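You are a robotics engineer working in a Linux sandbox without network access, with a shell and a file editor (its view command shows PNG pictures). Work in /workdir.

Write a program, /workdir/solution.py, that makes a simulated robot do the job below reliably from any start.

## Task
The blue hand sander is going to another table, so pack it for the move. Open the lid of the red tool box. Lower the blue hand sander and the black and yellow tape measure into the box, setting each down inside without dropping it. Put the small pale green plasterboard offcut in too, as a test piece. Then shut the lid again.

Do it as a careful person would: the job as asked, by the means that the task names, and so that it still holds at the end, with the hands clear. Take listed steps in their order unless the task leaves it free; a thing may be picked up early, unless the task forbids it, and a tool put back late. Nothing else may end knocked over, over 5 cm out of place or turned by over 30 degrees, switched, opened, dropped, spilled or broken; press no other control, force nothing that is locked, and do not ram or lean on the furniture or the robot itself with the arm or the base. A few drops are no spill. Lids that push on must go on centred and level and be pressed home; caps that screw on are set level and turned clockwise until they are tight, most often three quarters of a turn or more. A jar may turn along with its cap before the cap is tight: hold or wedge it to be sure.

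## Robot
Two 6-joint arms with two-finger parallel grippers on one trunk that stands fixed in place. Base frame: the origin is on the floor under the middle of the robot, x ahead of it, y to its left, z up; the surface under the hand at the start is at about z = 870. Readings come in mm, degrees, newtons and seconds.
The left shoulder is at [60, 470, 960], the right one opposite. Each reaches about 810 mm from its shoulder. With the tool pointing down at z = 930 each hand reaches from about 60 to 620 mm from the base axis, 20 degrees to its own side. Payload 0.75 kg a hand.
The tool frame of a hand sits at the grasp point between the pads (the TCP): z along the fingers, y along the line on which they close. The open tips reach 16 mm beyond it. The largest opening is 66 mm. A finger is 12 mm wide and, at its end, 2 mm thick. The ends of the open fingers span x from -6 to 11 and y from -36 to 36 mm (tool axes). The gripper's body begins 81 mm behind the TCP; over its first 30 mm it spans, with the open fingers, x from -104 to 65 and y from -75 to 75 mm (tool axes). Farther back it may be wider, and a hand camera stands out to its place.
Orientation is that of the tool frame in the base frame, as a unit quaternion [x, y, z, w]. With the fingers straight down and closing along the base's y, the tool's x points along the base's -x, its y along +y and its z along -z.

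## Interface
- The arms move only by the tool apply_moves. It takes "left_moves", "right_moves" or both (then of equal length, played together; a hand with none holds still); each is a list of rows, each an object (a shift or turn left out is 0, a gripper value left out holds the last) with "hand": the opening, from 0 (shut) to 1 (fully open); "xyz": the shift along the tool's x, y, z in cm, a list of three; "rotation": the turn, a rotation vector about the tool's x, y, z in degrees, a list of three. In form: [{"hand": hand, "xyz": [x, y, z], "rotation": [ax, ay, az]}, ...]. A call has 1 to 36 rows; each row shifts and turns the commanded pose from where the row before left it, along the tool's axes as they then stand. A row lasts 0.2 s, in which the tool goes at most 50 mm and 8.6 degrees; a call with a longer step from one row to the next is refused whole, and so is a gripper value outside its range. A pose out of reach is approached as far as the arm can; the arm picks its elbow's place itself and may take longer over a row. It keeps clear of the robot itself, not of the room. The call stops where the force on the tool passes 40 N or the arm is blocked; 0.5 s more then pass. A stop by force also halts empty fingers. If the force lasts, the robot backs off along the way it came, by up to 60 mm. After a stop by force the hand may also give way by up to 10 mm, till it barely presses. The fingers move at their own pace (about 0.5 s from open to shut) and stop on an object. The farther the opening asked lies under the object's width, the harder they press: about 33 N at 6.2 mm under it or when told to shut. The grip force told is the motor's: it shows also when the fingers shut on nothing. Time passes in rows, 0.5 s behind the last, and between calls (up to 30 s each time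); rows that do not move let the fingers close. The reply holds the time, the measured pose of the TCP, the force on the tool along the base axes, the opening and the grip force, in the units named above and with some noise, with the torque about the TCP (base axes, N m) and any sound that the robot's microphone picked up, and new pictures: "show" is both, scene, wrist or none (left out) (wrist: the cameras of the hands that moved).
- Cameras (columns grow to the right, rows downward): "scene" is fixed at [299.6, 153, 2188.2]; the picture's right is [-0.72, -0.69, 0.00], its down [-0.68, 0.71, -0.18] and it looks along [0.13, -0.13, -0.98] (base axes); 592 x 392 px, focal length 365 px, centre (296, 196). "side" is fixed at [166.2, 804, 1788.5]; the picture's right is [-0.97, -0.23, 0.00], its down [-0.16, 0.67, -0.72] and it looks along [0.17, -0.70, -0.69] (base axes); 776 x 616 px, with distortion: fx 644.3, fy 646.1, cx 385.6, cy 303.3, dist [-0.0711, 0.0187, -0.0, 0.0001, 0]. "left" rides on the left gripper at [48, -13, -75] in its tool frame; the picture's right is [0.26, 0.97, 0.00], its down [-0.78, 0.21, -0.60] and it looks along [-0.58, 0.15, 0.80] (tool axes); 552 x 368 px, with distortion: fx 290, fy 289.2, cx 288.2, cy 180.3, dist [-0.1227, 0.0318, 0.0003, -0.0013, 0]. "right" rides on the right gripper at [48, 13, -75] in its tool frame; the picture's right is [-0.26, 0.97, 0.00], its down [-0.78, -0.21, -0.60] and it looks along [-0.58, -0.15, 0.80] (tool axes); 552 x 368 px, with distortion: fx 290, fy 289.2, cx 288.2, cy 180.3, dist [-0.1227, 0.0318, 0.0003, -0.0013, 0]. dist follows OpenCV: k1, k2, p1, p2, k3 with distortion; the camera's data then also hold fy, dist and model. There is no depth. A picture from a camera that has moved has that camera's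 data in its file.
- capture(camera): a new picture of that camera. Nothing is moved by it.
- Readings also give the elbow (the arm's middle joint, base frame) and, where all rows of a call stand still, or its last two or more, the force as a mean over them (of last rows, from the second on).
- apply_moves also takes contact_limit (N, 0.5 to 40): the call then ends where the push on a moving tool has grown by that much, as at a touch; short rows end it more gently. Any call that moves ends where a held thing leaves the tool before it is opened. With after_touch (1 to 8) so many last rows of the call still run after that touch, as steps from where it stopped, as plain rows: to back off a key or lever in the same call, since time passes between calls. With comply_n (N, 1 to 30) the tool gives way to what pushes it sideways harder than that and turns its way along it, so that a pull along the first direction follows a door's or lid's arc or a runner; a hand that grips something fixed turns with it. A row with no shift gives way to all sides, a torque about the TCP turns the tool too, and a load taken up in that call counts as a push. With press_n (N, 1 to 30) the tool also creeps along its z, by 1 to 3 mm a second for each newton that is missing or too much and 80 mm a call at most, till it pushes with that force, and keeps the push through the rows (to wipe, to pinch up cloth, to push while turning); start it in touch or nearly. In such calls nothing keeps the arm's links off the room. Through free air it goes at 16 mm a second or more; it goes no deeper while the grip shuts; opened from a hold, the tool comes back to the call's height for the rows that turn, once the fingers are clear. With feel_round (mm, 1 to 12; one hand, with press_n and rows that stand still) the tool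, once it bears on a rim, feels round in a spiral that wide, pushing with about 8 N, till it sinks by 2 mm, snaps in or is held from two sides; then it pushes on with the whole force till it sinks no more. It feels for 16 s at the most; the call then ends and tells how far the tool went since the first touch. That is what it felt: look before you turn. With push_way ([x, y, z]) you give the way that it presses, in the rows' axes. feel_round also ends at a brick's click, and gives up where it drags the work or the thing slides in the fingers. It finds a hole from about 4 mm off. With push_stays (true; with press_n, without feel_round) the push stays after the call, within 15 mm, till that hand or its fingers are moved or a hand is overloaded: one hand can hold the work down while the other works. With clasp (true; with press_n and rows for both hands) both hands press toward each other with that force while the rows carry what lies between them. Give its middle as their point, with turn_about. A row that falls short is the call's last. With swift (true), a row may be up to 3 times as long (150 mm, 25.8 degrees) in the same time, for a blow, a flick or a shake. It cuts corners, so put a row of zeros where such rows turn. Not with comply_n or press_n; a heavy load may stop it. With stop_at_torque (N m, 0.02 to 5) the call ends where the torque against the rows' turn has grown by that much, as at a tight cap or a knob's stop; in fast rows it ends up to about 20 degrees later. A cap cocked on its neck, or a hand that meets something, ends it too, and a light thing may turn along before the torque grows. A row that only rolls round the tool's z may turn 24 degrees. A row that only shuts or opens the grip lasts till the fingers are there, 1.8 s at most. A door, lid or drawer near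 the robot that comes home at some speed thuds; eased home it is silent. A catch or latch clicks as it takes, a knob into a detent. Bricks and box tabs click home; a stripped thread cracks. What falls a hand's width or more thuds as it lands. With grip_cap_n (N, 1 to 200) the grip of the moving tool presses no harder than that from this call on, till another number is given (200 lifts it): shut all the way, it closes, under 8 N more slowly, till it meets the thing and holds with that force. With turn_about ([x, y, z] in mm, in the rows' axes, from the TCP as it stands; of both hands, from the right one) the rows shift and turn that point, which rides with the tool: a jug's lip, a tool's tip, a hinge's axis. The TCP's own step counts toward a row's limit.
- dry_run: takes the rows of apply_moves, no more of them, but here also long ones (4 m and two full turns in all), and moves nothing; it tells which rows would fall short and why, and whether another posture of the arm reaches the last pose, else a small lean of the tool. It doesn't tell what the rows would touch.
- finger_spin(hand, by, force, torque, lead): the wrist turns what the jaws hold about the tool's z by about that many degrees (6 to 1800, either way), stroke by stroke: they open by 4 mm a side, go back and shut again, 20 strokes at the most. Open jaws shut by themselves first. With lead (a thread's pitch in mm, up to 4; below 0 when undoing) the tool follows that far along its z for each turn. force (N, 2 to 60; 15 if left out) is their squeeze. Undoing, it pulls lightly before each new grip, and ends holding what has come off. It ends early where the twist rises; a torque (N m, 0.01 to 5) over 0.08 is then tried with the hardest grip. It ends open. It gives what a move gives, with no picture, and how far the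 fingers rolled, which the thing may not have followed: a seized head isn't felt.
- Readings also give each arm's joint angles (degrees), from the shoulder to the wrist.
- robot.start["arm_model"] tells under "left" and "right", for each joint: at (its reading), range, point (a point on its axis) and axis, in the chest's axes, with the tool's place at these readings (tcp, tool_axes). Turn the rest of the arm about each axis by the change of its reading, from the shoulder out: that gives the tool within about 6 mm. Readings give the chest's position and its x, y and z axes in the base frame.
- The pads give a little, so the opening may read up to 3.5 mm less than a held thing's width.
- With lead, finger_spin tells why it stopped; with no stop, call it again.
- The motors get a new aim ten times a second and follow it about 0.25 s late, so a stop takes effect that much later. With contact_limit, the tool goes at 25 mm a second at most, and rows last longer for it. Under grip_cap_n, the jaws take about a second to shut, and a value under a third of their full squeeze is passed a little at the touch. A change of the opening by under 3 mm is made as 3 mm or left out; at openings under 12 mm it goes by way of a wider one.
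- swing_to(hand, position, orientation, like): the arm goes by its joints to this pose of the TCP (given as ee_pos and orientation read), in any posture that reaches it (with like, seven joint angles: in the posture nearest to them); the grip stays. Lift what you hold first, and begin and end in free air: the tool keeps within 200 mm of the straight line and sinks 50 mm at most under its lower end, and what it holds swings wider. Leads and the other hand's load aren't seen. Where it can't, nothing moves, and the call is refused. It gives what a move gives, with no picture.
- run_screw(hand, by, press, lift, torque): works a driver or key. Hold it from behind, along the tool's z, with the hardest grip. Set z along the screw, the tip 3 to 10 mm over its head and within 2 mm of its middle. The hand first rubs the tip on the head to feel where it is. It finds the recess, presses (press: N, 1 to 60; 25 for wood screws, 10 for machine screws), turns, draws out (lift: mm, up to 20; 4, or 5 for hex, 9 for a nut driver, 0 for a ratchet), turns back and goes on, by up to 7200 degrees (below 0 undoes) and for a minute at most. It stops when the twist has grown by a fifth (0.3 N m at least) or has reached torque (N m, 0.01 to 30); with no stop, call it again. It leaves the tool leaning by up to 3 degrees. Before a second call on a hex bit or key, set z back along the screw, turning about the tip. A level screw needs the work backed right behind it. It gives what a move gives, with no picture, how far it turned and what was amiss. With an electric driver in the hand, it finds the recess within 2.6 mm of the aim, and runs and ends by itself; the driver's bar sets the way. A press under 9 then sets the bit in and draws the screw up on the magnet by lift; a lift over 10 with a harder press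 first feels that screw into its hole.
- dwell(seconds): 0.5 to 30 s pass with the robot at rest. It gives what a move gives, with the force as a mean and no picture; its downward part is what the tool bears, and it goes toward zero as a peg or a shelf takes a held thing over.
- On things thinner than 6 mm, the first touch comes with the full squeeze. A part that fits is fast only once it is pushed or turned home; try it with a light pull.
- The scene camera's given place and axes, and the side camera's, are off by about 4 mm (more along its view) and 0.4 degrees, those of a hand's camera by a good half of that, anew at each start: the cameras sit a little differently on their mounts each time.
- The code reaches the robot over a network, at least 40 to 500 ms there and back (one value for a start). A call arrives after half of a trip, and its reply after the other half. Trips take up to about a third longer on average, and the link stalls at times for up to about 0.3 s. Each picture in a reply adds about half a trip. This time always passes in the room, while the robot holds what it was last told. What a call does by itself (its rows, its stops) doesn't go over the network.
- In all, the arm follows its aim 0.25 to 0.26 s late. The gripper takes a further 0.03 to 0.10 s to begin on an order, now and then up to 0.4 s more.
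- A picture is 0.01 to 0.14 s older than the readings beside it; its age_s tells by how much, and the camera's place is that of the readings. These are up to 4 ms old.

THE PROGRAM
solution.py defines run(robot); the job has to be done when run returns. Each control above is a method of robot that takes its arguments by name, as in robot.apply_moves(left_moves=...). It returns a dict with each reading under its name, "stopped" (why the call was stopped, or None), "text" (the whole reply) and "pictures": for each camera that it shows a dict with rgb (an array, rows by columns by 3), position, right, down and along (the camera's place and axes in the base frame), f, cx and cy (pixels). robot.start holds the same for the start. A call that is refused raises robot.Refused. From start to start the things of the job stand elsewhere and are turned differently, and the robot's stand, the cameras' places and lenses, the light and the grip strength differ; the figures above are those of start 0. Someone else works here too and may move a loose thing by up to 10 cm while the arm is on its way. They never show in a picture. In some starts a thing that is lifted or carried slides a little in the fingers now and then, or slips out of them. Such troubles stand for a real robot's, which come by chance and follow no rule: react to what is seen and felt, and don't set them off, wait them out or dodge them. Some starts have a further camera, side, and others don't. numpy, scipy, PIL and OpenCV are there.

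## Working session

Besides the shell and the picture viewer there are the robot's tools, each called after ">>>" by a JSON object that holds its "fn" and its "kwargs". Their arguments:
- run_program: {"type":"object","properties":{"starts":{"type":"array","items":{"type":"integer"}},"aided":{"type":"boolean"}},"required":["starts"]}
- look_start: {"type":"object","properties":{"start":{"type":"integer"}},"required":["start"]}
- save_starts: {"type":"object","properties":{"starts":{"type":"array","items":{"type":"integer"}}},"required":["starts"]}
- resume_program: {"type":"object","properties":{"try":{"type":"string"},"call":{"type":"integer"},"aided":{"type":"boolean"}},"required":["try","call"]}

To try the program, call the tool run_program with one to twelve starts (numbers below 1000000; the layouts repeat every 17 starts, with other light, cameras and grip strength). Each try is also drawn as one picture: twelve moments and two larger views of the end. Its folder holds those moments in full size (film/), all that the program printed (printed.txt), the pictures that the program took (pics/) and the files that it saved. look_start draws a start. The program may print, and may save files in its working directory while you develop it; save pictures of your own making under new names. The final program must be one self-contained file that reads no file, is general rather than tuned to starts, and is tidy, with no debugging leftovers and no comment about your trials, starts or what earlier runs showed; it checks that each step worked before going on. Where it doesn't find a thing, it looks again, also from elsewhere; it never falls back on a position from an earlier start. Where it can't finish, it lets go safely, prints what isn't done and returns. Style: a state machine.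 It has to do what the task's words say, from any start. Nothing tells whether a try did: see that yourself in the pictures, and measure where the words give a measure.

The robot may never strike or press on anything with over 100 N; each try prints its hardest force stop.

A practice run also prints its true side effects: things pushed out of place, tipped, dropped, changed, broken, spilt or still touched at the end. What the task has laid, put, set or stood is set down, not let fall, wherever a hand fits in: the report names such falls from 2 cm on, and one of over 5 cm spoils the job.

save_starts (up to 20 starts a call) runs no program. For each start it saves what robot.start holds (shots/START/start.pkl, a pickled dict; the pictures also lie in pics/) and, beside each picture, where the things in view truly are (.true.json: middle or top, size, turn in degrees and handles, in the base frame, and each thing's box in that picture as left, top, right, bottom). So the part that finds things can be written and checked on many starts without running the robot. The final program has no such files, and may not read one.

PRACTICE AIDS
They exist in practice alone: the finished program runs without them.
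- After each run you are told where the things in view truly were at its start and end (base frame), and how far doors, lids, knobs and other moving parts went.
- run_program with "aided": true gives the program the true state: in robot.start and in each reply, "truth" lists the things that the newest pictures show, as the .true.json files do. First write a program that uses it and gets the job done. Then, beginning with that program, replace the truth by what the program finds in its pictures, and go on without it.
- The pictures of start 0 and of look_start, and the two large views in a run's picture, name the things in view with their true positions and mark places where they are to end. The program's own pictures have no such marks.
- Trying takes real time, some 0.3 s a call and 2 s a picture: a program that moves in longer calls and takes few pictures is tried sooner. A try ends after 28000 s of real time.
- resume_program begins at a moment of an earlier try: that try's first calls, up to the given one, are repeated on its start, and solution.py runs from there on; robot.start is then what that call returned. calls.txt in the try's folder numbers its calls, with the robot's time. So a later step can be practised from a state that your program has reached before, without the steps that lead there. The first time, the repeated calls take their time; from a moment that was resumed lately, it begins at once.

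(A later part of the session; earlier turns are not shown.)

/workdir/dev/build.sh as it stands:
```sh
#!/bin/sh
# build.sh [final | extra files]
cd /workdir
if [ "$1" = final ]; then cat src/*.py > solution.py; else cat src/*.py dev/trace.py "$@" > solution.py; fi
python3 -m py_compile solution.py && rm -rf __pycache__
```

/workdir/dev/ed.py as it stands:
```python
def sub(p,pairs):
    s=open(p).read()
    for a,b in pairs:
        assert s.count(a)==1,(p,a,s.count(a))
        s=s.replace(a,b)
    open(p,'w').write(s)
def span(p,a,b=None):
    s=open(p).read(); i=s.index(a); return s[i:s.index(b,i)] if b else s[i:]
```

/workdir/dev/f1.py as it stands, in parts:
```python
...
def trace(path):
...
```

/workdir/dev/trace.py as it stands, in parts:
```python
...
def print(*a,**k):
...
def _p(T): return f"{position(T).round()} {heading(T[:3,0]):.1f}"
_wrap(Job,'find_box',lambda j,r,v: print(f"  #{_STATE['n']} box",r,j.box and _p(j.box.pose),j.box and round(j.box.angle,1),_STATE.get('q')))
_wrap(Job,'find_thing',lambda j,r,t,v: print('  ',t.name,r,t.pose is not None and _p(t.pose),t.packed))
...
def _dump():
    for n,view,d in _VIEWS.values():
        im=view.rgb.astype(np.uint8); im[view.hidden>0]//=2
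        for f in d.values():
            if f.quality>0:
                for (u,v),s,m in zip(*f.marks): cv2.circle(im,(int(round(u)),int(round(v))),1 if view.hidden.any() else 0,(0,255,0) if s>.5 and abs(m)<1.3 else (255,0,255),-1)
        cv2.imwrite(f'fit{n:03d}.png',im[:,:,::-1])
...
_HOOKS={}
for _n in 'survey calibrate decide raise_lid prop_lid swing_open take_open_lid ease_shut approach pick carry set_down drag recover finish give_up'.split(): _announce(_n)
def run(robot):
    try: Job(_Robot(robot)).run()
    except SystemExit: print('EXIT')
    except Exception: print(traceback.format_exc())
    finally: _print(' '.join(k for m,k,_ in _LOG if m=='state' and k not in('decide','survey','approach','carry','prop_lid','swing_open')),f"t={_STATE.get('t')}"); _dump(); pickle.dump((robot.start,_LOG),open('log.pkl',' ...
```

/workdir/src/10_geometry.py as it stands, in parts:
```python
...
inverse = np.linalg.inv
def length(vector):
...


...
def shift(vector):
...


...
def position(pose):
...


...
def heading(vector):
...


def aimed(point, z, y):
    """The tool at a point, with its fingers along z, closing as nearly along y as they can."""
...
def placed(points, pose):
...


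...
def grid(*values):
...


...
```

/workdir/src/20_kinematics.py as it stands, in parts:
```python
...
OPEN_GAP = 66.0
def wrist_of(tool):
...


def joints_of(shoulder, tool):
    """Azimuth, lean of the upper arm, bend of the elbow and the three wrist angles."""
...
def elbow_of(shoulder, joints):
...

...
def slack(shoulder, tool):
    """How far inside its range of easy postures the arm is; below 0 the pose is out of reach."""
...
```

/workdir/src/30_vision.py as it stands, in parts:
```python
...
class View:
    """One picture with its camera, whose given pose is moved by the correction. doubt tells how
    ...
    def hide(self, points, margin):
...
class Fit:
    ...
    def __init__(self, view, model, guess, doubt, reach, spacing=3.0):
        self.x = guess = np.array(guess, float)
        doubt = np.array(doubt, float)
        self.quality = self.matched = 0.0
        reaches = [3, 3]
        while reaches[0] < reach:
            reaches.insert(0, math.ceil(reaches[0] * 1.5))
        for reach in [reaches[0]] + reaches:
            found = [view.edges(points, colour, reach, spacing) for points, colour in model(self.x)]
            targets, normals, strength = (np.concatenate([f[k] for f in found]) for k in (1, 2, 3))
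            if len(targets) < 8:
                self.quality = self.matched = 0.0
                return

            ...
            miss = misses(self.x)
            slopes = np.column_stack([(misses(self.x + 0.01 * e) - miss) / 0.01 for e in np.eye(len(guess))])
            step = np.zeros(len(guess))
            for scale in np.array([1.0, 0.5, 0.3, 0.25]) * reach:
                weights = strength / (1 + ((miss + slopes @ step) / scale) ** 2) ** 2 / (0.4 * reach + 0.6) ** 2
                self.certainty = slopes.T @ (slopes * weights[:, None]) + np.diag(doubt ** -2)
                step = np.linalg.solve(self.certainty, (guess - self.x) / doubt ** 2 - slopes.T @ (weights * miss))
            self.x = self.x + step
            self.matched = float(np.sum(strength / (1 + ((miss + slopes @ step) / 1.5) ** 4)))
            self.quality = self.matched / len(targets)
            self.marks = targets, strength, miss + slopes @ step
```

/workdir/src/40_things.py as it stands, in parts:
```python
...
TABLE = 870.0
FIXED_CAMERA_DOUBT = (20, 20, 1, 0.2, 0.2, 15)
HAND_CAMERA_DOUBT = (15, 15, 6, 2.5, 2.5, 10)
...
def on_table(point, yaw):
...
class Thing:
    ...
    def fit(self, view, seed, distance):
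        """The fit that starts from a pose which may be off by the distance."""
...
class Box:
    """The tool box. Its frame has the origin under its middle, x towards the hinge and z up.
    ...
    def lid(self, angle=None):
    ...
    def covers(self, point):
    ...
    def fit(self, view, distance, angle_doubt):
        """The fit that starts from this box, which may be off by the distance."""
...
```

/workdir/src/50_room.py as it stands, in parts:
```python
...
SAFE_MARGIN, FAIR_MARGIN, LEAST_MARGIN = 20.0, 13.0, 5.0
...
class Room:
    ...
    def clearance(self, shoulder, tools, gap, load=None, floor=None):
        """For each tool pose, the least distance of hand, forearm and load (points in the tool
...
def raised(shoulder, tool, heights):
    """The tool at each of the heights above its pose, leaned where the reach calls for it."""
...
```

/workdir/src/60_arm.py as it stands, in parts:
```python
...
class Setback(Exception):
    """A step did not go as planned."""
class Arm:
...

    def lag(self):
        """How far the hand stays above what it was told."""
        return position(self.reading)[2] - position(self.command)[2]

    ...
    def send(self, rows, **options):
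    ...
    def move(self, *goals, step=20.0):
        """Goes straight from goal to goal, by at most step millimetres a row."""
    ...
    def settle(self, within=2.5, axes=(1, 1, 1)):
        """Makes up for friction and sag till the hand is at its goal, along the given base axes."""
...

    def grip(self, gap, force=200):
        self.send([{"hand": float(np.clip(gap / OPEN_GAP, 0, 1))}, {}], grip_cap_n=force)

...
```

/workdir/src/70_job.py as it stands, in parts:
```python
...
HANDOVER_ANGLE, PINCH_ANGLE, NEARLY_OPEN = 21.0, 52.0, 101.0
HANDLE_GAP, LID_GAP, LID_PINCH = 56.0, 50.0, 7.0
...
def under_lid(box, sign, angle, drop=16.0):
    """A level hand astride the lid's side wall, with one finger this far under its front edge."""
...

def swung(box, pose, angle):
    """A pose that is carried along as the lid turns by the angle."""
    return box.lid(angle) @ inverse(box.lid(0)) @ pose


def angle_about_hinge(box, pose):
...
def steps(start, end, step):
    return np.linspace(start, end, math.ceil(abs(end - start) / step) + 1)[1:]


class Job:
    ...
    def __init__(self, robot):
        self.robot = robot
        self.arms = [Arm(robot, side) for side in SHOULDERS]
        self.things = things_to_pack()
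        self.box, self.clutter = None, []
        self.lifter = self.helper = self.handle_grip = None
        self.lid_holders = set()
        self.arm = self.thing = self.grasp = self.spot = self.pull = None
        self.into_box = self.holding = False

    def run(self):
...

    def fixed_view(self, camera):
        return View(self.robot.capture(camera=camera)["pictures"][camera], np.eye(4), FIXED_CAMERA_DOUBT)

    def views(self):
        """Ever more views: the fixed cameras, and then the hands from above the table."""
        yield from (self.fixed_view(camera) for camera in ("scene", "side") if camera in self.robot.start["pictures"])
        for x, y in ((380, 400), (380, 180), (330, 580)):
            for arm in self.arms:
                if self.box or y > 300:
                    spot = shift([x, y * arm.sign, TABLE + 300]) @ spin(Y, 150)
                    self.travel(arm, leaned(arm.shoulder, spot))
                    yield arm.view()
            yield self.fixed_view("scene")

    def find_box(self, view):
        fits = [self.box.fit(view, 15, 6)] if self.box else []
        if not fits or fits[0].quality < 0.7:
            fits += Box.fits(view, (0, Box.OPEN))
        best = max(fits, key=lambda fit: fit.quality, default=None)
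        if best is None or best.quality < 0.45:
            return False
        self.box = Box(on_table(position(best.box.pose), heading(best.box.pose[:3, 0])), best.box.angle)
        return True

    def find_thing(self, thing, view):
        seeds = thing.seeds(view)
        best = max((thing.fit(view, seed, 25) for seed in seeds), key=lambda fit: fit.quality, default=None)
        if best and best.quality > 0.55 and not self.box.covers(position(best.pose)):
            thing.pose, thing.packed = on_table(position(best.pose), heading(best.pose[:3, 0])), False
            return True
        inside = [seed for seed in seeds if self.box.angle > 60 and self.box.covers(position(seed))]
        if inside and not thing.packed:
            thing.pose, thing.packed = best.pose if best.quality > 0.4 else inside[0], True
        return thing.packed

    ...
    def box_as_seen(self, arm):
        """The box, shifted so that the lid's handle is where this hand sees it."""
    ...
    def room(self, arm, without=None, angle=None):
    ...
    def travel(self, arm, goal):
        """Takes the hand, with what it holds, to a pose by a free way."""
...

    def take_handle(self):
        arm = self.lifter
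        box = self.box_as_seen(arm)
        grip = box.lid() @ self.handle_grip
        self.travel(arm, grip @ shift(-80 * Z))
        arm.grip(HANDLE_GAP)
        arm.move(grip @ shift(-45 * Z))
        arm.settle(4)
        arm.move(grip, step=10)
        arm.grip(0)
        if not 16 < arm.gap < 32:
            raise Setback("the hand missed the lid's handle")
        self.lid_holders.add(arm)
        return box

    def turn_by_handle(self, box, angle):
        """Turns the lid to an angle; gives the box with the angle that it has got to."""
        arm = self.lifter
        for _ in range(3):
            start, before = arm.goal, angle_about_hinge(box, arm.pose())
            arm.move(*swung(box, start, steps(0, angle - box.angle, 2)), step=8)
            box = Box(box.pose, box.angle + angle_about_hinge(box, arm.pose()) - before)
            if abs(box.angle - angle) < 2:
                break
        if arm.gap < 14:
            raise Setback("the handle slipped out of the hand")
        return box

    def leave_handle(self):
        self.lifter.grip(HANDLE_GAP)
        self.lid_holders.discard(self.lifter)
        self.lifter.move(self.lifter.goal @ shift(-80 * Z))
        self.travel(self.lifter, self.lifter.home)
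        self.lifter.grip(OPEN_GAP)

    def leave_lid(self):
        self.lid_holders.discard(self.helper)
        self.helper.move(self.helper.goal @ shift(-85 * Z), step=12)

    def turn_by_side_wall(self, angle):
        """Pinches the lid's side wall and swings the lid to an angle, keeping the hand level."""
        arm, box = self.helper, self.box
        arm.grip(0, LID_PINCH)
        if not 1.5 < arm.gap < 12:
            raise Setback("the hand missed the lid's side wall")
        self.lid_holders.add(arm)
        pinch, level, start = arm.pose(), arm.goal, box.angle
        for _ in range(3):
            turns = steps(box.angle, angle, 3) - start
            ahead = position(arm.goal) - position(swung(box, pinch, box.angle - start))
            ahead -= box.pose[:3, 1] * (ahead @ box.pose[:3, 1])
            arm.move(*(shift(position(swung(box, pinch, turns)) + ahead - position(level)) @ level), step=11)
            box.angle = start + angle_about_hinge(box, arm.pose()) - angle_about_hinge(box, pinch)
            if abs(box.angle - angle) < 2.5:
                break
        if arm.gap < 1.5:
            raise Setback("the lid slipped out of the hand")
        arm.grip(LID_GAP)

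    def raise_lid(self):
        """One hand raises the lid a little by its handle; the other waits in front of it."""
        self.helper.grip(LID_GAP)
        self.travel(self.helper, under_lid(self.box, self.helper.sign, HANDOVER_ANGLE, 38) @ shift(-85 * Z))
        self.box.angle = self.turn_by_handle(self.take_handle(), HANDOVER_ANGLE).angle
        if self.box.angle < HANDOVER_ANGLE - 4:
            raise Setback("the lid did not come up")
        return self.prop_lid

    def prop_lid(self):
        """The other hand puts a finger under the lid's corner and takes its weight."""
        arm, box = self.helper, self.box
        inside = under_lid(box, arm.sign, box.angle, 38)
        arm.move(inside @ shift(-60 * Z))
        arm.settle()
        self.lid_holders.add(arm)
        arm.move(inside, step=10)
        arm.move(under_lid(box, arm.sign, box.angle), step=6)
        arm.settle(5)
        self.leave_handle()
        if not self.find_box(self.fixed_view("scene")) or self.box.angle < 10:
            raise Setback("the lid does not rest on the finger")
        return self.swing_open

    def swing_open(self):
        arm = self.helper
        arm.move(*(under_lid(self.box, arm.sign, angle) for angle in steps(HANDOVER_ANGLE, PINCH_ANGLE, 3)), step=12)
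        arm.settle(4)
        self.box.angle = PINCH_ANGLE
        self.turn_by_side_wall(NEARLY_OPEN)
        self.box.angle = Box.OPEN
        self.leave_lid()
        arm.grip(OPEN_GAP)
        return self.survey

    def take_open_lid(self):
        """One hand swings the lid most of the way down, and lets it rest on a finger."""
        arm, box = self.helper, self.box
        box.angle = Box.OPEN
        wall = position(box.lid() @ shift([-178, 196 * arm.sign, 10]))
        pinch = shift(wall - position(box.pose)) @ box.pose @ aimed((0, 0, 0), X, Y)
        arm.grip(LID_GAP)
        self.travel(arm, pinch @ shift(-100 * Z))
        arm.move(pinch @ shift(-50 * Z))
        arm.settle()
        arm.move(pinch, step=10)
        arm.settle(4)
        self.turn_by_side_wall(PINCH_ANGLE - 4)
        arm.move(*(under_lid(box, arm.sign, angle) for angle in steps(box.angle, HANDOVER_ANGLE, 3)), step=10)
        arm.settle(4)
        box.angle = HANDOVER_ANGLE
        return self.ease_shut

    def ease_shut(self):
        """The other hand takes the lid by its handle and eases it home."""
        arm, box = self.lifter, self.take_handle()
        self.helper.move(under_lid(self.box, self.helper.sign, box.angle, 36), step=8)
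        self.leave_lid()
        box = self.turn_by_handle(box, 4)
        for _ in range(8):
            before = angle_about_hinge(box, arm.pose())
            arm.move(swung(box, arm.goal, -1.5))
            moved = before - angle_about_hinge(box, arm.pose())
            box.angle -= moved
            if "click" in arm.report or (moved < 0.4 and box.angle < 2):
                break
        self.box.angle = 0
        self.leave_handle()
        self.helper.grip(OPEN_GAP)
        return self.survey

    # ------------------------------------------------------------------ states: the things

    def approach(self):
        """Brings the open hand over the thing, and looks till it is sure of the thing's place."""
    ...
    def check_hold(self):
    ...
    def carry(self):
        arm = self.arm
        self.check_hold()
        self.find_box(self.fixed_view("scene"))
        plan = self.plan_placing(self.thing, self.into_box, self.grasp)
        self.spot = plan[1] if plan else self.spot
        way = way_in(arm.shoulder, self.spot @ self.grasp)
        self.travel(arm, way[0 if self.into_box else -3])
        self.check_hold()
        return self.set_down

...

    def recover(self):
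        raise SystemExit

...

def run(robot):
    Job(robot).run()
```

View /workdir/view/a.png

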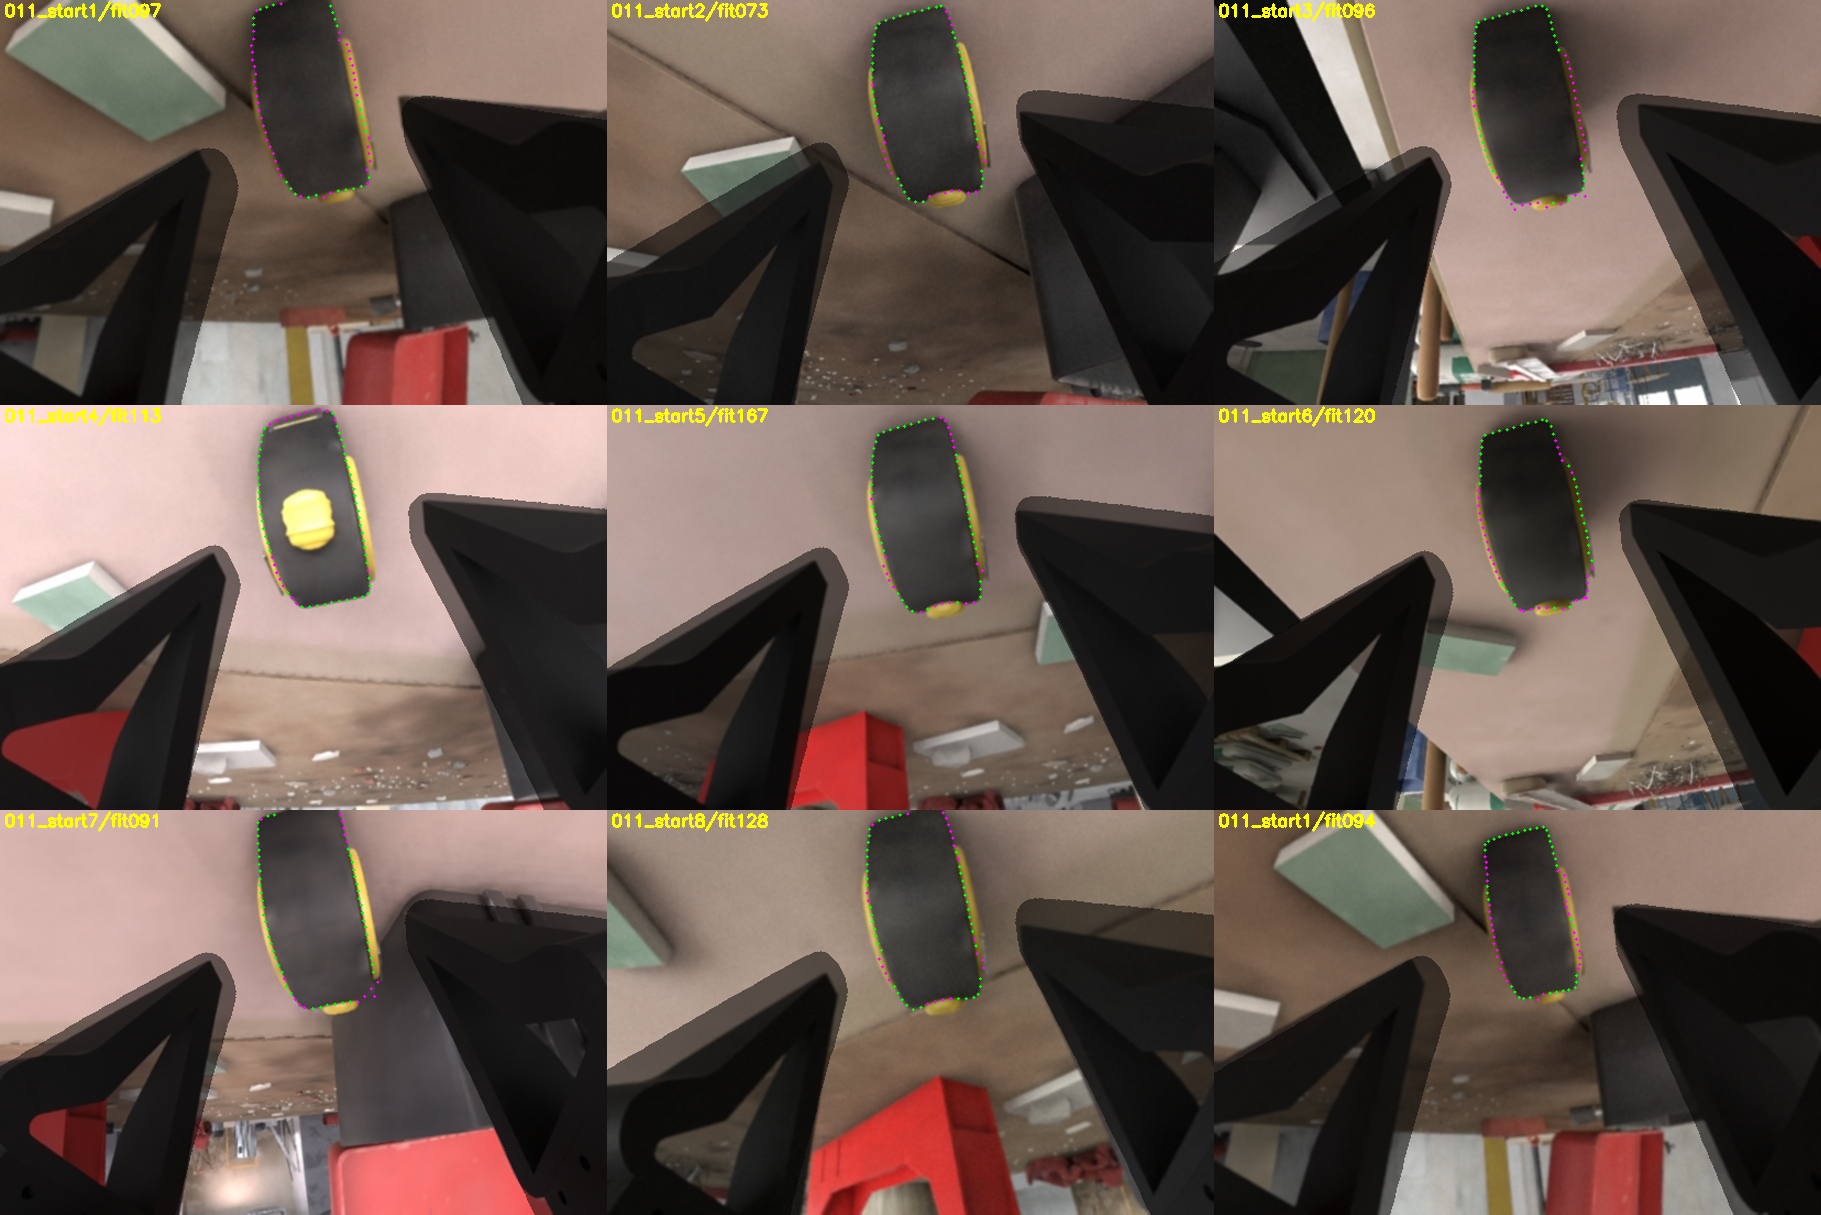

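```bash
cd /workdir && python3 - <<'EOF'
import sys; sys.path.insert(0,'dev')
from ed import *
p='src/30_vision.py'
sub(p,[("        reaches = [3, 3]\n","        tolerance = max(1.5, spacing / 3)\n        reaches = [math.ceil(tolerance + 1)] * 2\n"),
("((miss + slopes @ step) / 1.5) ** 4","((miss + slopes @ step) / tolerance) ** 4")])
p='src/60_arm.py'
sub(p,[("""    def lag(self):""",'''    def links(self):
        """The corners of the hand and the arm, as a few convex bodies."""
        tool = self.pose()
        joints = self.shoulder, position(elbow_of(self.shoulder, joints_of(self.shoulder, tool))), wrist_of(tool)
        cube = grid((-45, 45), (-45, 45), (-45, 45))
        return ([np.vstack([cube + a, cube + b]) for a, b in zip(joints, joints[1:])]
                + [placed(grid((-104, 65), (-40, 40), (-75, -200)), tool), placed(grid((-25, 25), (-75, 75), (-105, 0)), tool)])

    def lag(self):'''),
("    def grip(self, gap, force=200):",'''    def wait(self):
        self.send([{}, {}])

    def grip(self, gap, force=200):'''),
])
p='src/70_job.py'
sub(p,[
(span(p,"    def fixed_view(self, camera):","    def views(self):"),
'''    def fixed_view(self, camera="scene"):
        view = View(self.robot.capture(camera=camera)["pictures"][camera], np.eye(4), FIXED_CAMERA_DOUBT)
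        for arm in self.arms:
            for link in arm.links():
                view.hide(link, 1)
        return view

'''),
("            yield self.fixed_view(\"scene\")\n","            yield self.fixed_view()\n"),
(span(p,"    def find_box(self, view):","    def find_thing("),
'''    def find_box(self, view, angles=(0, Box.OPEN)):
        fits = [self.box.fit(view, 15, 6)] if self.box else []
        if not fits or fits[0].quality < 0.7:
            fits += Box.fits(view, angles)
        best = max((fit for fit in fits if fit.quality > 0.45), key=lambda fit: fit.matched, default=None)
        if best is None:
            return False
        box = best.box
        for rest in (0, Box.OPEN):
            if abs(box.angle - rest) < 6:
                box = Box(Box(box.pose, rest).fit(view, 8, 0.01).box.pose, rest)
        pose = on_table(position(box.pose), heading(box.pose[:3, 0]))
        for thing in self.things:
            if thing.packed:
                thing.pose = pose @ inverse(self.box.pose) @ thing.pose
        self.box = Box(pose, box.angle)
        return True

    def confirm_box(self):
        """Makes sure that the box is still where it was while an arm came near."""
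        before = self.box
        if not self.find_box(self.fixed_view(), (before.angle,)):
            raise Setback("the box is not to be seen")
        if length(placed(Box.BODY, self.box.pose) - placed(Box.BODY, before.pose)).max() > 20:
            raise Setback("the box has moved")

'''),
("""        arm, box = self.helper, self.box
        inside = under_lid(box, arm.sign, box.angle, 38)
""","""        angle = self.box.angle
        self.confirm_box()
        arm, box = self.helper, Box(self.box.pose, angle)
        inside = under_lid(box, arm.sign, box.angle, 38)
"""),
("if not self.find_box(self.fixed_view(\"scene\")) or self.box.angle < 10:","if not self.find_box(self.fixed_view(), (0, HANDOVER_ANGLE)) or self.box.angle < 10:"),
(span(p,"    def take_open_lid(self):","    # ------------------------------------------------------------------ states: the things"),
'''    def take_open_lid(self):
        """One hand takes the open lid by its side wall and swings it forward."""
        arm = self.helper
        arm.grip(LID_GAP)
        self.travel(arm, astride_open_lid(self.box, arm.sign) @ shift(-100 * Z))
        self.confirm_box()
        pinch = astride_open_lid(self.box, arm.sign)
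        arm.move(pinch @ shift(-50 * Z))
        arm.settle()
        arm.move(pinch, step=10)
        arm.settle(4)
        self.turn_by_side_wall(PINCH_ANGLE - 4)
        return self.lower_lid

    def lower_lid(self):
        """The lid comes most of the way down on the finger, and the other hand takes its handle."""
        self.turn_on_finger(HANDOVER_ANGLE)
        self.take_handle()
        return self.ease_shut

    def ease_shut(self):
        """The finger leaves, and the hand on the handle eases the lid home."""
        arm, box = self.lifter, self.held_box
        if self.helper in self.lid_holders:
            self.helper.move(under_lid(self.box, self.helper.sign, box.angle, 36), step=8)
            self.leave_lid()
        self.turn_by_handle(5)
        for _ in range(10):
            if "click" in arm.report or self.swing_handle(-1.5) > -0.3 and box.angle < 2:
                break
        shut = "click" in arm.report or box.angle < 3
        self.box.angle = 0
        self.leave_handle()
        if not shut:
            raise Setback("the lid did not go home")
        return self.survey

'''),
(span(p,"    def take_handle(self):","    def leave_handle(self):"),
'''    def take_handle(self):
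        arm = self.lifter
        self.held_box = self.box_as_seen(arm)
        grip = self.held_box.lid() @ self.handle_grip
        self.travel(arm, grip @ shift(-80 * Z))
        arm.grip(HANDLE_GAP)
        arm.move(grip @ shift(-45 * Z))
        arm.settle(4)
        arm.move(grip, step=10)
        arm.grip(0)
        if not 16 < arm.gap < 32:
            raise Setback("the hand missed the lid's handle")
        self.lid_holders.add(arm)

    def swing_handle(self, turn):
        """Swings the hand on the handle about the hinge; tells how far it truly went."""
        arm, box = self.lifter, self.held_box
        before = angle_about_hinge(box, arm.pose())
        try:
            arm.move(*swung(box, arm.goal, steps(0, turn, 2)), step=8)
        finally:
            turn = angle_about_hinge(box, arm.pose()) - before
            self.box.angle = box.angle = box.angle + turn
        if arm.gap < 14:
            raise Setback("the handle slipped out of the hand")
        return turn

    def turn_by_handle(self, angle):
        for _ in range(3):
            if abs(angle - self.held_box.angle) > 2 and "click" not in self.lifter.report:
                self.swing_handle(angle - self.held_box.angle)

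    def turn_on_finger(self, angle):
        arm = self.helper
        arm.move(*(under_lid(self.box, arm.sign, step) for step in steps(self.box.angle, angle, 3)), step=11)
        arm.settle(4)
        self.box.angle = angle

'''),
("""        self.box.angle = self.turn_by_handle(self.take_handle(), HANDOVER_ANGLE).angle
""","""        self.take_handle()
        self.turn_by_handle(HANDOVER_ANGLE)
"""),
("""        arm = self.helper
        arm.move(*(under_lid(self.box, arm.sign, angle) for angle in steps(HANDOVER_ANGLE, PINCH_ANGLE, 3)), step=12)
        arm.settle(4)
        self.box.angle = PINCH_ANGLE
        self.turn_by_side_wall(NEARLY_OPEN)
        self.box.angle = Box.OPEN
        self.leave_lid()
        arm.grip(OPEN_GAP)
""","""        \"\"\"The finger lifts the lid till the hand can pinch its side wall and swing it back.\"\"\"
        self.box.angle = HANDOVER_ANGLE
        self.turn_on_finger(PINCH_ANGLE)
        self.turn_by_side_wall(NEARLY_OPEN)
        if self.box.angle < 90:
            raise Setback("the lid did not swing open")
        self.box.angle = Box.OPEN
        self.leave_lid()
"""),
("""        self.helper.move(self.helper.goal @ shift(-85 * Z), step=12)
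""","""        self.helper.move(self.helper.goal @ shift(-85 * Z), step=12)
        self.helper.grip(OPEN_GAP)
"""),
("def swung(box, pose, angle):",'''def astride_open_lid(box, sign):
    wall = position(box.lid(Box.OPEN) @ shift([-178, 196 * sign, 10]))
    return shift(wall - position(box.pose)) @ box.pose @ aimed((0, 0, 0), X, Y)


def swung(box, pose, angle):'''),
("return np.linspace(start, end, math.ceil(abs(end - start) / step) + 1)[1:]","return np.linspace(start, end, int(abs(end - start) / step) + 2)[1:]"),
("self.lifter = self.helper = self.handle_grip = None","self.lifter = self.helper = self.handle_grip = self.held_box = None"),
("""        self.find_box(self.fixed_view("scene"))
        plan = self.plan_placing""","""        self.find_box(self.fixed_view())
        plan = self.plan_placing"""),
("""        self.check_hold()
        return self.set_down
""","""        self.check_hold()
        if self.into_box:
            in_box = inverse(self.box.pose) @ self.spot
            self.confirm_box()
            self.spot = self.box.pose @ in_box
        return self.set_down
"""),
(span(p,"    def recover(self):","def run(robot):"),
'''    def back_off(self, arm):
        """Takes a hand that is low or near something straight back and up."""
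        level = abs(arm.goal[2, 2]) < 0.5
        clear = TABLE + (Box.RIM + 90 if self.box.covers(position(arm.goal)) else 100)
        rise = 0 if level else max(clear - position(arm.goal)[2], 0)
        if rise or self.room(arm).clearance(arm.shoulder, arm.goal, arm.gap) < SAFE_MARGIN:
            back = 0 if self.holding and arm is self.arm else 85 if level else 35
            way = raised(arm.shoulder, arm.goal @ shift(-back * Z), np.linspace(0, rise, 6))
            arm.move(*way[slack(arm.shoulder, way) > -10], arm.goal if rise + back == 0 else way[-1], step=12)

    def recover(self):
        """Goes on from wherever a setback has left the hands."""
        if self.box is None:
            return self.survey
        for arm in self.arms:
            arm.wait()
        if self.holding and self.arm.gap > self.thing.width - 10:
            self.back_off(self.arm)
            return self.carry
        self.holding = False
        if self.lifter in self.lid_holders and self.lifter.gap > 14:
            return self.ease_shut
        self.lid_holders.discard(self.lifter)
        for arm in self.arms:
            if arm not in self.lid_holders:
                arm.grip(max(arm.gap, HANDLE_GAP))
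                self.back_off(arm)
                arm.grip(OPEN_GAP)
        if self.helper in self.lid_holders:
            self.travel(self.lifter, self.lifter.home)
            self.helper.grip(LID_GAP)
            self.find_box(self.fixed_view(), range(0, Box.OPEN + 1, 15))
            if 0 < self.box.angle < 85:
                return self.lower_lid
            self.leave_lid()
        return self.survey

    def finish(self):
        if self.box.angle > 0:
            raise Setback("the lid is not shut")
        print("done: the sander, the tape measure and the offcut are in the box, and its lid is shut")

    def put_load_down(self):
        if self.holding:
            self.into_box = False
            self.carry()()

    def let_lid_down(self):
        if self.lifter in self.lid_holders:
            self.ease_shut()
        elif self.helper in self.lid_holders:
            self.helper.grip(LID_GAP)
            self.turn_on_finger(7)
            self.leave_lid()

    def give_up(self):
        """Lets go of everything as gently as it can, and tells what is not done."""
        for step in (self.put_load_down, self.let_lid_down, self.park):
            try:
                step()
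            except (Setback, self.robot.Refused) as setback:
                print(f"{step.__name__}: {setback}")
        undone = [f"the {thing.name} is not in the box" for thing in self.things if not thing.packed]
        if self.box is None or self.box.angle > 0:
            undone.append("the lid is not known to be shut")
        print("not done: " + "; ".join(undone or ["the last check failed"]))


'''),
])
sub('dev/trace.py',[("lambda j,r,v: print(f\"  #{_STATE['n']} box\"","lambda j,r,*v: print(f\"  #{_STATE['n']} box\""),("take_open_lid ease_shut","take_open_lid lower_lid ease_shut"),("'prop_lid','swing_open')","'prop_lid','swing_open','lower_lid','ease_shut','calibrate')"),
("1 if view.hidden.any() else 0","1 if view.doubt==HAND_CAMERA_DOUBT else 0")])
EOF
dev/build.sh
```

```text
(no output)
```

>>> {"fn": "run_program", "kwargs": {"starts": [1,9,10,11,12,13,14,15,16], "aided": true}}

```text
start 1: the program ran to its end; ended at 506 s after 266 calls; force stops 0; side effects: none; picture: runs/012_start1/film.png
truly, at the start (base frame, mm): fitter's tool box lid middle [448.0, 41.0, 1037.0], turned to -0.0 degrees (shut 0.0, open 105.0); hand sander middle [462.0, 420.0, 911.0], turned 142.0 degrees; fitter's tool box middle [449.0, 41.0, 931.0], turned -85.0 degrees; tape measure middle [538.0, -342.0, 903.0], turned 75.0 degrees; plasterboard offcut middle [643.0, -345.0, 880.0], turned -106.0 degrees; steel pipe middle [527.0, 572.0, 902.0], turned -90.0 degrees
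truly, at the end (base frame, mm): fitter's tool box lid middle [455.0, 37.0, 1037.0], turned to -0.0 degrees (shut 0.0, open 105.0); hand sander middle [416.0, 119.0, 915.0], turned 95.0 degrees; fitter's tool box middle [456.0, 38.0, 931.0], turned -85.0 degrees; tape measure middle [497.0, 1.0, 907.0], turned 64.0 degrees; plasterboard offcut middle [447.0, -81.0, 880.0], turned -123.0 degrees; steel pipe middle [527.0, 572.0, 902.0], turned -90.0 degrees
truly, parts that move: fitter's tool box lid turns from 0 (shut) to 105 (open) degrees: -0 at the start, -0 to 105 on the way, -0 at the end
[#114] approach: the hand sander is not where it was expected
[#256] ease_shut: the left arm stopped short: stopped in row 4 (left hand): the held thing left the tool; the commanded pose is now the measured one
[#266] done: the sander, the tape measure and the offcut are in the box, and its lid is shut
drag pick set_down drag raise_lid recover pick set_down pick set_down pick set_down take_open_lid recover finish t=505.8

start 9: the program ran to its end; ended at 395 s after 233 calls; force stops 0; side effects: none; picture: runs/012_start9/film.png
truly, at the start (base frame, mm): fitter's tool box lid middle [370.0, -119.0, 1037.0], turned to -0.0 degrees (shut 0.0, open 105.0); hand sander middle [388.0, 211.0, 911.0], turned -172.0 degrees; fitter's tool box middle [371.0, -119.0, 931.0], turned -104.0 degrees; tape measure middle [326.0, -495.0, 903.0], turned -92.0 degrees; plasterboard offcut middle [598.0, -311.0, 880.0], turned 77.0 degrees; steel pipe middle [477.0, 472.0, 902.0], turned -90.0 degrees
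truly, at the end (base frame, mm): fitter's tool box lid middle [392.0, -121.0, 1037.0], turned to -0.0 degrees (shut 0.0, open 105.0); hand sander middle [379.0, -31.0, 915.0], turned -104.0 degrees; fitter's tool box middle [393.0, -121.0, 931.0], turned -103.0 degrees; tape measure middle [434.0, -156.0, 907.0], turned -149.0 degrees; plasterboard offcut middle [359.0, -229.0, 880.0], turned 31.0 degrees; steel pipe middle [477.0, 472.0, 902.0], turned -90.0 degrees
truly, parts that move: fitter's tool box lid turns from 0 (shut) to 105 (open) degrees: -0 at the start, -0 to 105 on the way, -0 at the end
[#148] pick: the plasterboard offcut is not where it was expected
[#233] done: the sander, the tape measure and the offcut are in the box, and its lid is shut
pick set_down raise_lid pick set_down pick set_down pick recover pick set_down take_open_lid finish t=394.6

start 10: the program ran to its end; ended at 383 s after 201 calls; force stops 0; side effects: none; picture: runs/012_start10/film.png
truly, at the start (base frame, mm): fitter's tool box lid middle [437.0, -44.0, 1037.0], turned to -0.0 degrees (shut 0.0, open 105.0); hand sander middle [500.0, 284.0, 911.0], turned -50.0 degrees; fitter's tool box middle [438.0, -44.0, 931.0], turned -102.0 degrees; tape measure middle [400.0, -341.0, 903.0], turned 55.0 degrees; plasterboard offcut middle [651.0, -441.0, 880.0], turned 75.0 degrees; steel pipe middle [577.0, 472.0, 902.0], turned -90.0 degrees
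truly, at the end (base frame, mm): fitter's tool box lid middle [439.0, -40.0, 1037.0], turned to -0.0 degrees (shut 0.0, open 105.0); hand sander middle [425.0, 54.0, 915.0], turned -103.0 degrees; fitter's tool box middle [440.0, -40.0, 931.0], turned -102.0 degrees; tape measure middle [465.0, -71.0, 907.0], turned 32.0 degrees; plasterboard offcut middle [395.0, -148.0, 880.0], turned 49.0 degrees; steel pipe middle [577.0, 472.0, 902.0], turned -90.0 degrees
truly, parts that move: fitter's tool box lid turns from 0 (shut) to 105 (open) degrees: -0 at the start, -0 to 105 on the way, -0 at the end
[#201] done: the sander, the tape measure and the offcut are in the box, and its lid is shut
drag raise_lid pick set_down pick set_down pick set_down take_open_lid finish t=382.1

start 11: the program ran to its end; ended at 458 s after 225 calls; force stops 0; side effects: none; picture: runs/012_start11/film.png
truly, at the start (base frame, mm): fitter's tool box lid middle [393.0, -76.0, 1037.0], turned to -0.0 degrees (shut 0.0, open 105.0); hand sander middle [454.0, 261.0, 911.0], turned -109.0 degrees; fitter's tool box middle [394.0, -76.0, 931.0], turned -91.0 degrees; tape measure middle [309.0, -413.0, 903.0], turned 26.0 degrees; plasterboard offcut middle [644.0, -341.0, 880.0], turned -130.0 degrees; steel pipe middle [477.0, 472.0, 902.0], turned -90.0 degrees
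truly, at the end (base frame, mm): fitter's tool box lid middle [404.0, -68.0, 1037.0], turned to -0.0 degrees (shut 0.0, open 105.0); hand sander middle [374.0, 17.0, 915.0], turned -90.0 degrees; fitter's tool box middle [405.0, -68.0, 931.0], turned -91.0 degrees; tape measure middle [442.0, -97.0, 907.0], turned 44.0 degrees; plasterboard offcut middle [390.0, -189.0, 880.0], turned -122.0 degrees; steel pipe middle [477.0, 472.0, 902.0], turned -90.0 degrees
truly, parts that move: fitter's tool box lid turns from 0 (shut) to 105 (open) degrees: -0 at the start, -0 to 105 on the way, -0 at the end
[#225] done: the sander, the tape measure and the offcut are in the box, and its lid is shut
raise_lid pick set_down pick set_down pick set_down pick set_down take_open_lid finish t=457.0

start 12: the program ran to its end; ended at 388 s after 218 calls; force stops 0; side effects: none; picture: runs/012_start12/film.png
truly, at the start (base frame, mm): fitter's tool box lid middle [415.0, 44.0, 1037.0], turned to -0.0 degrees (shut 0.0, open 105.0); hand sander middle [475.0, 380.0, 911.0], turned -119.0 degrees; fitter's tool box middle [416.0, 44.0, 931.0], turned -84.0 degrees; tape measure middle [438.0, -367.0, 903.0], turned -114.0 degrees; plasterboard offcut middle [614.0, -282.0, 880.0], turned -144.0 degrees; steel pipe middle [527.0, 572.0, 902.0], turned -90.0 degrees
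truly, at the end (base frame, mm): fitter's tool box lid middle [411.0, 40.0, 1037.0], turned to -0.0 degrees (shut 0.0, open 105.0); hand sander middle [365.0, 121.0, 915.0], turned 94.0 degrees; fitter's tool box middle [412.0, 40.0, 931.0], turned -86.0 degrees; tape measure middle [450.0, 10.0, 907.0], turned -116.0 degrees; plasterboard offcut middle [395.0, -77.0, 880.0], turned -130.0 degrees; steel pipe middle [527.0, 572.0, 902.0], turned -90.0 degrees
truly, parts that move: fitter's tool box lid turns from 0 (shut) to 105 (open) degrees: -0 at the start, -0 to 105 on the way, -0 at the end
[#218] done: the sander, the tape measure and the offcut are in the box, and its lid is shut
pick set_down raise_lid pick set_down pick set_down pick set_down take_open_lid finish t=387.6

start 13: the program ran to its end; ended at 422 s after 269 calls; force stops 1, the hardest at 40 N; side effects: none; picture: runs/012_start13/film.png
truly, at the start (base frame, mm): fitter's tool box lid middle [361.0, -42.0, 1037.0], turned to -0.0 degrees (shut 0.0, open 105.0); hand sander middle [433.0, 289.0, 911.0], turned 38.0 degrees; fitter's tool box middle [362.0, -42.0, 931.0], turned -84.0 degrees; tape measure middle [552.0, -418.0, 903.0], turned -109.0 degrees; plasterboard offcut middle [724.0, -358.0, 880.0], turned 158.0 degrees; steel pipe middle [527.0, 472.0, 902.0], turned -90.0 degrees
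truly, at the end (base frame, mm): fitter's tool box lid middle [390.0, -24.0, 1037.0], turned to -0.0 degrees (shut 0.0, open 105.0); hand sander middle [349.0, 66.0, 915.0], turned -79.0 degrees; fitter's tool box middle [391.0, -24.0, 931.0], turned -80.0 degrees; tape measure middle [439.0, -41.0, 907.0], turned -125.0 degrees; plasterboard offcut middle [400.0, -144.0, 880.0], turned -110.0 degrees; steel pipe middle [527.0, 472.0, 902.0], turned -90.0 degrees
truly, parts that move: fitter's tool box lid turns from 0 (shut) to 105 (open) degrees: -0 at the start, -0 to 105 on the way, -0 at the end
[#39] set_down: the right arm stopped short: stopped in row 1 (right hand): the force on the tool passed its limit at 40 N (the readings are from after the stop); the commanded pose is now the measured one
[#127] set_down: the left hand found nothing to rest on
[#258] ease_shut: the right arm stopped short: stopped in row 18 (right hand): the held thing left the tool; the commanded pose is now the measured one
[#269] done: the sander, the tape measure and the offcut are in the box, and its lid is shut
pick set_down recover set_down raise_lid pick set_down recover set_down pick set_down pick set_down take_open_lid recover finish t=421.9

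start 14: the program ran to its end; ended at 409 s after 228 calls; force stops 0; side effects: none; picture: runs/012_start14/film.png
truly, at the start (base frame, mm): fitter's tool box lid middle [385.0, -16.0, 1037.0], turned to -0.0 degrees (shut 0.0, open 105.0); hand sander middle [480.0, 327.0, 911.0], turned -92.0 degrees; fitter's tool box middle [386.0, -16.0, 931.0], turned -97.0 degrees; tape measure middle [501.0, -391.0, 903.0], turned -118.0 degrees; plasterboard offcut middle [665.0, -495.0, 880.0], turned 116.0 degrees; steel pipe middle [527.0, 472.0, 902.0], turned -90.0 degrees
truly, at the end (base frame, mm): fitter's tool box lid middle [404.0, -10.0, 1037.0], turned to -0.0 degrees (shut 0.0, open 105.0); hand sander middle [377.0, 83.0, 915.0], turned -97.0 degrees; fitter's tool box middle [405.0, -10.0, 931.0], turned -96.0 degrees; tape measure middle [445.0, -39.0, 907.0], turned -143.0 degrees; plasterboard offcut middle [379.0, -127.0, 880.0], turned -127.0 degrees; steel pipe middle [527.0, 472.0, 902.0], turned -90.0 degrees
truly, parts that move: fitter's tool box lid turns from 0 (shut) to 105 (open) degrees: -0 at the start, -0 to 105 on the way, -0 at the end
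[#85] pick: the hand sander is not where it was expected
[#228] done: the sander, the tape measure and the offcut are in the box, and its lid is shut
pick set_down raise_lid pick recover pick set_down pick set_down pick set_down take_open_lid finish t=408.4

start 15: the program ran to its end; ended at 318 s after 177 calls; force stops 0; side effects: none; picture: runs/012_start15/film.png
truly, at the start (base frame, mm): fitter's tool box lid middle [379.0, 0.0, 1037.0], turned to -0.0 degrees (shut 0.0, open 105.0); hand sander middle [466.0, 328.0, 911.0], turned 75.0 degrees; fitter's tool box middle [380.0, 0.0, 931.0], turned -101.0 degrees; tape measure middle [357.0, -301.0, 903.0], turned -163.0 degrees; plasterboard offcut middle [592.0, -334.0, 880.0], turned -178.0 degrees; steel pipe middle [527.0, 522.0, 902.0], turned -90.0 degrees
truly, at the end (base frame, mm): fitter's tool box lid middle [398.0, 12.0, 1037.0], turned to -0.0 degrees (shut 0.0, open 105.0); hand sander middle [383.0, 103.0, 915.0], turned 82.0 degrees; fitter's tool box middle [399.0, 12.0, 931.0], turned -99.0 degrees; tape measure middle [431.0, -29.0, 907.0], turned -145.0 degrees; plasterboard offcut middle [373.0, -99.0, 880.0], turned -144.0 degrees; steel pipe middle [527.0, 522.0, 902.0], turned -90.0 degrees
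truly, parts that move: fitter's tool box lid turns from 0 (shut) to 105 (open) degrees: -0 at the start, -0 to 105 on the way, -0 at the end
[#177] done: the sander, the tape measure and the offcut are in the box, and its lid is shut
raise_lid pick set_down pick set_down pick set_down take_open_lid finish t=317.9

start 16: the program ran to its end; ended at 419 s after 237 calls; force stops 1, the hardest at 40 N; side effects: none; picture: runs/012_start16/film.png
truly, at the start (base frame, mm): fitter's tool box lid middle [464.0, -73.0, 1037.0], turned to -0.0 degrees (shut 0.0, open 105.0); hand sander middle [503.0, 276.0, 911.0], turned 17.0 degrees; fitter's tool box middle [465.0, -73.0, 931.0], turned -88.0 degrees; tape measure middle [391.0, -465.0, 903.0], turned 0.0 degrees; plasterboard offcut middle [719.0, -457.0, 880.0], turned -62.0 degrees; steel pipe middle [577.0, 422.0, 902.0], turned -90.0 degrees
truly, at the end (base frame, mm): fitter's tool box lid middle [491.0, -61.0, 1037.0], turned to -0.0 degrees (shut 0.0, open 105.0); hand sander middle [451.0, 21.0, 915.0], turned -85.0 degrees; fitter's tool box middle [492.0, -61.0, 931.0], turned -84.0 degrees; tape measure middle [534.0, -84.0, 907.0], turned 49.0 degrees; plasterboard offcut middle [493.0, -177.0, 880.0], turned -116.0 degrees; steel pipe middle [577.0, 422.0, 902.0], turned -90.0 degrees
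truly, parts that move: fitter's tool box lid turns from 0 (shut) to 105 (open) degrees: -0 at the start, -0 to 105 on the way, -0 at the end
[#41] raise_lid: the right arm stopped short: stopped in row 3 (right hand): the force on the tool passed its limit at 40 N (the readings are from after the stop); the commanded pose is now the measured one
[#237] done: the sander, the tape measure and the offcut are in the box, and its lid is shut
drag raise_lid recover raise_lid pick set_down pick set_down pick set_down take_open_lid finish t=418.9
```

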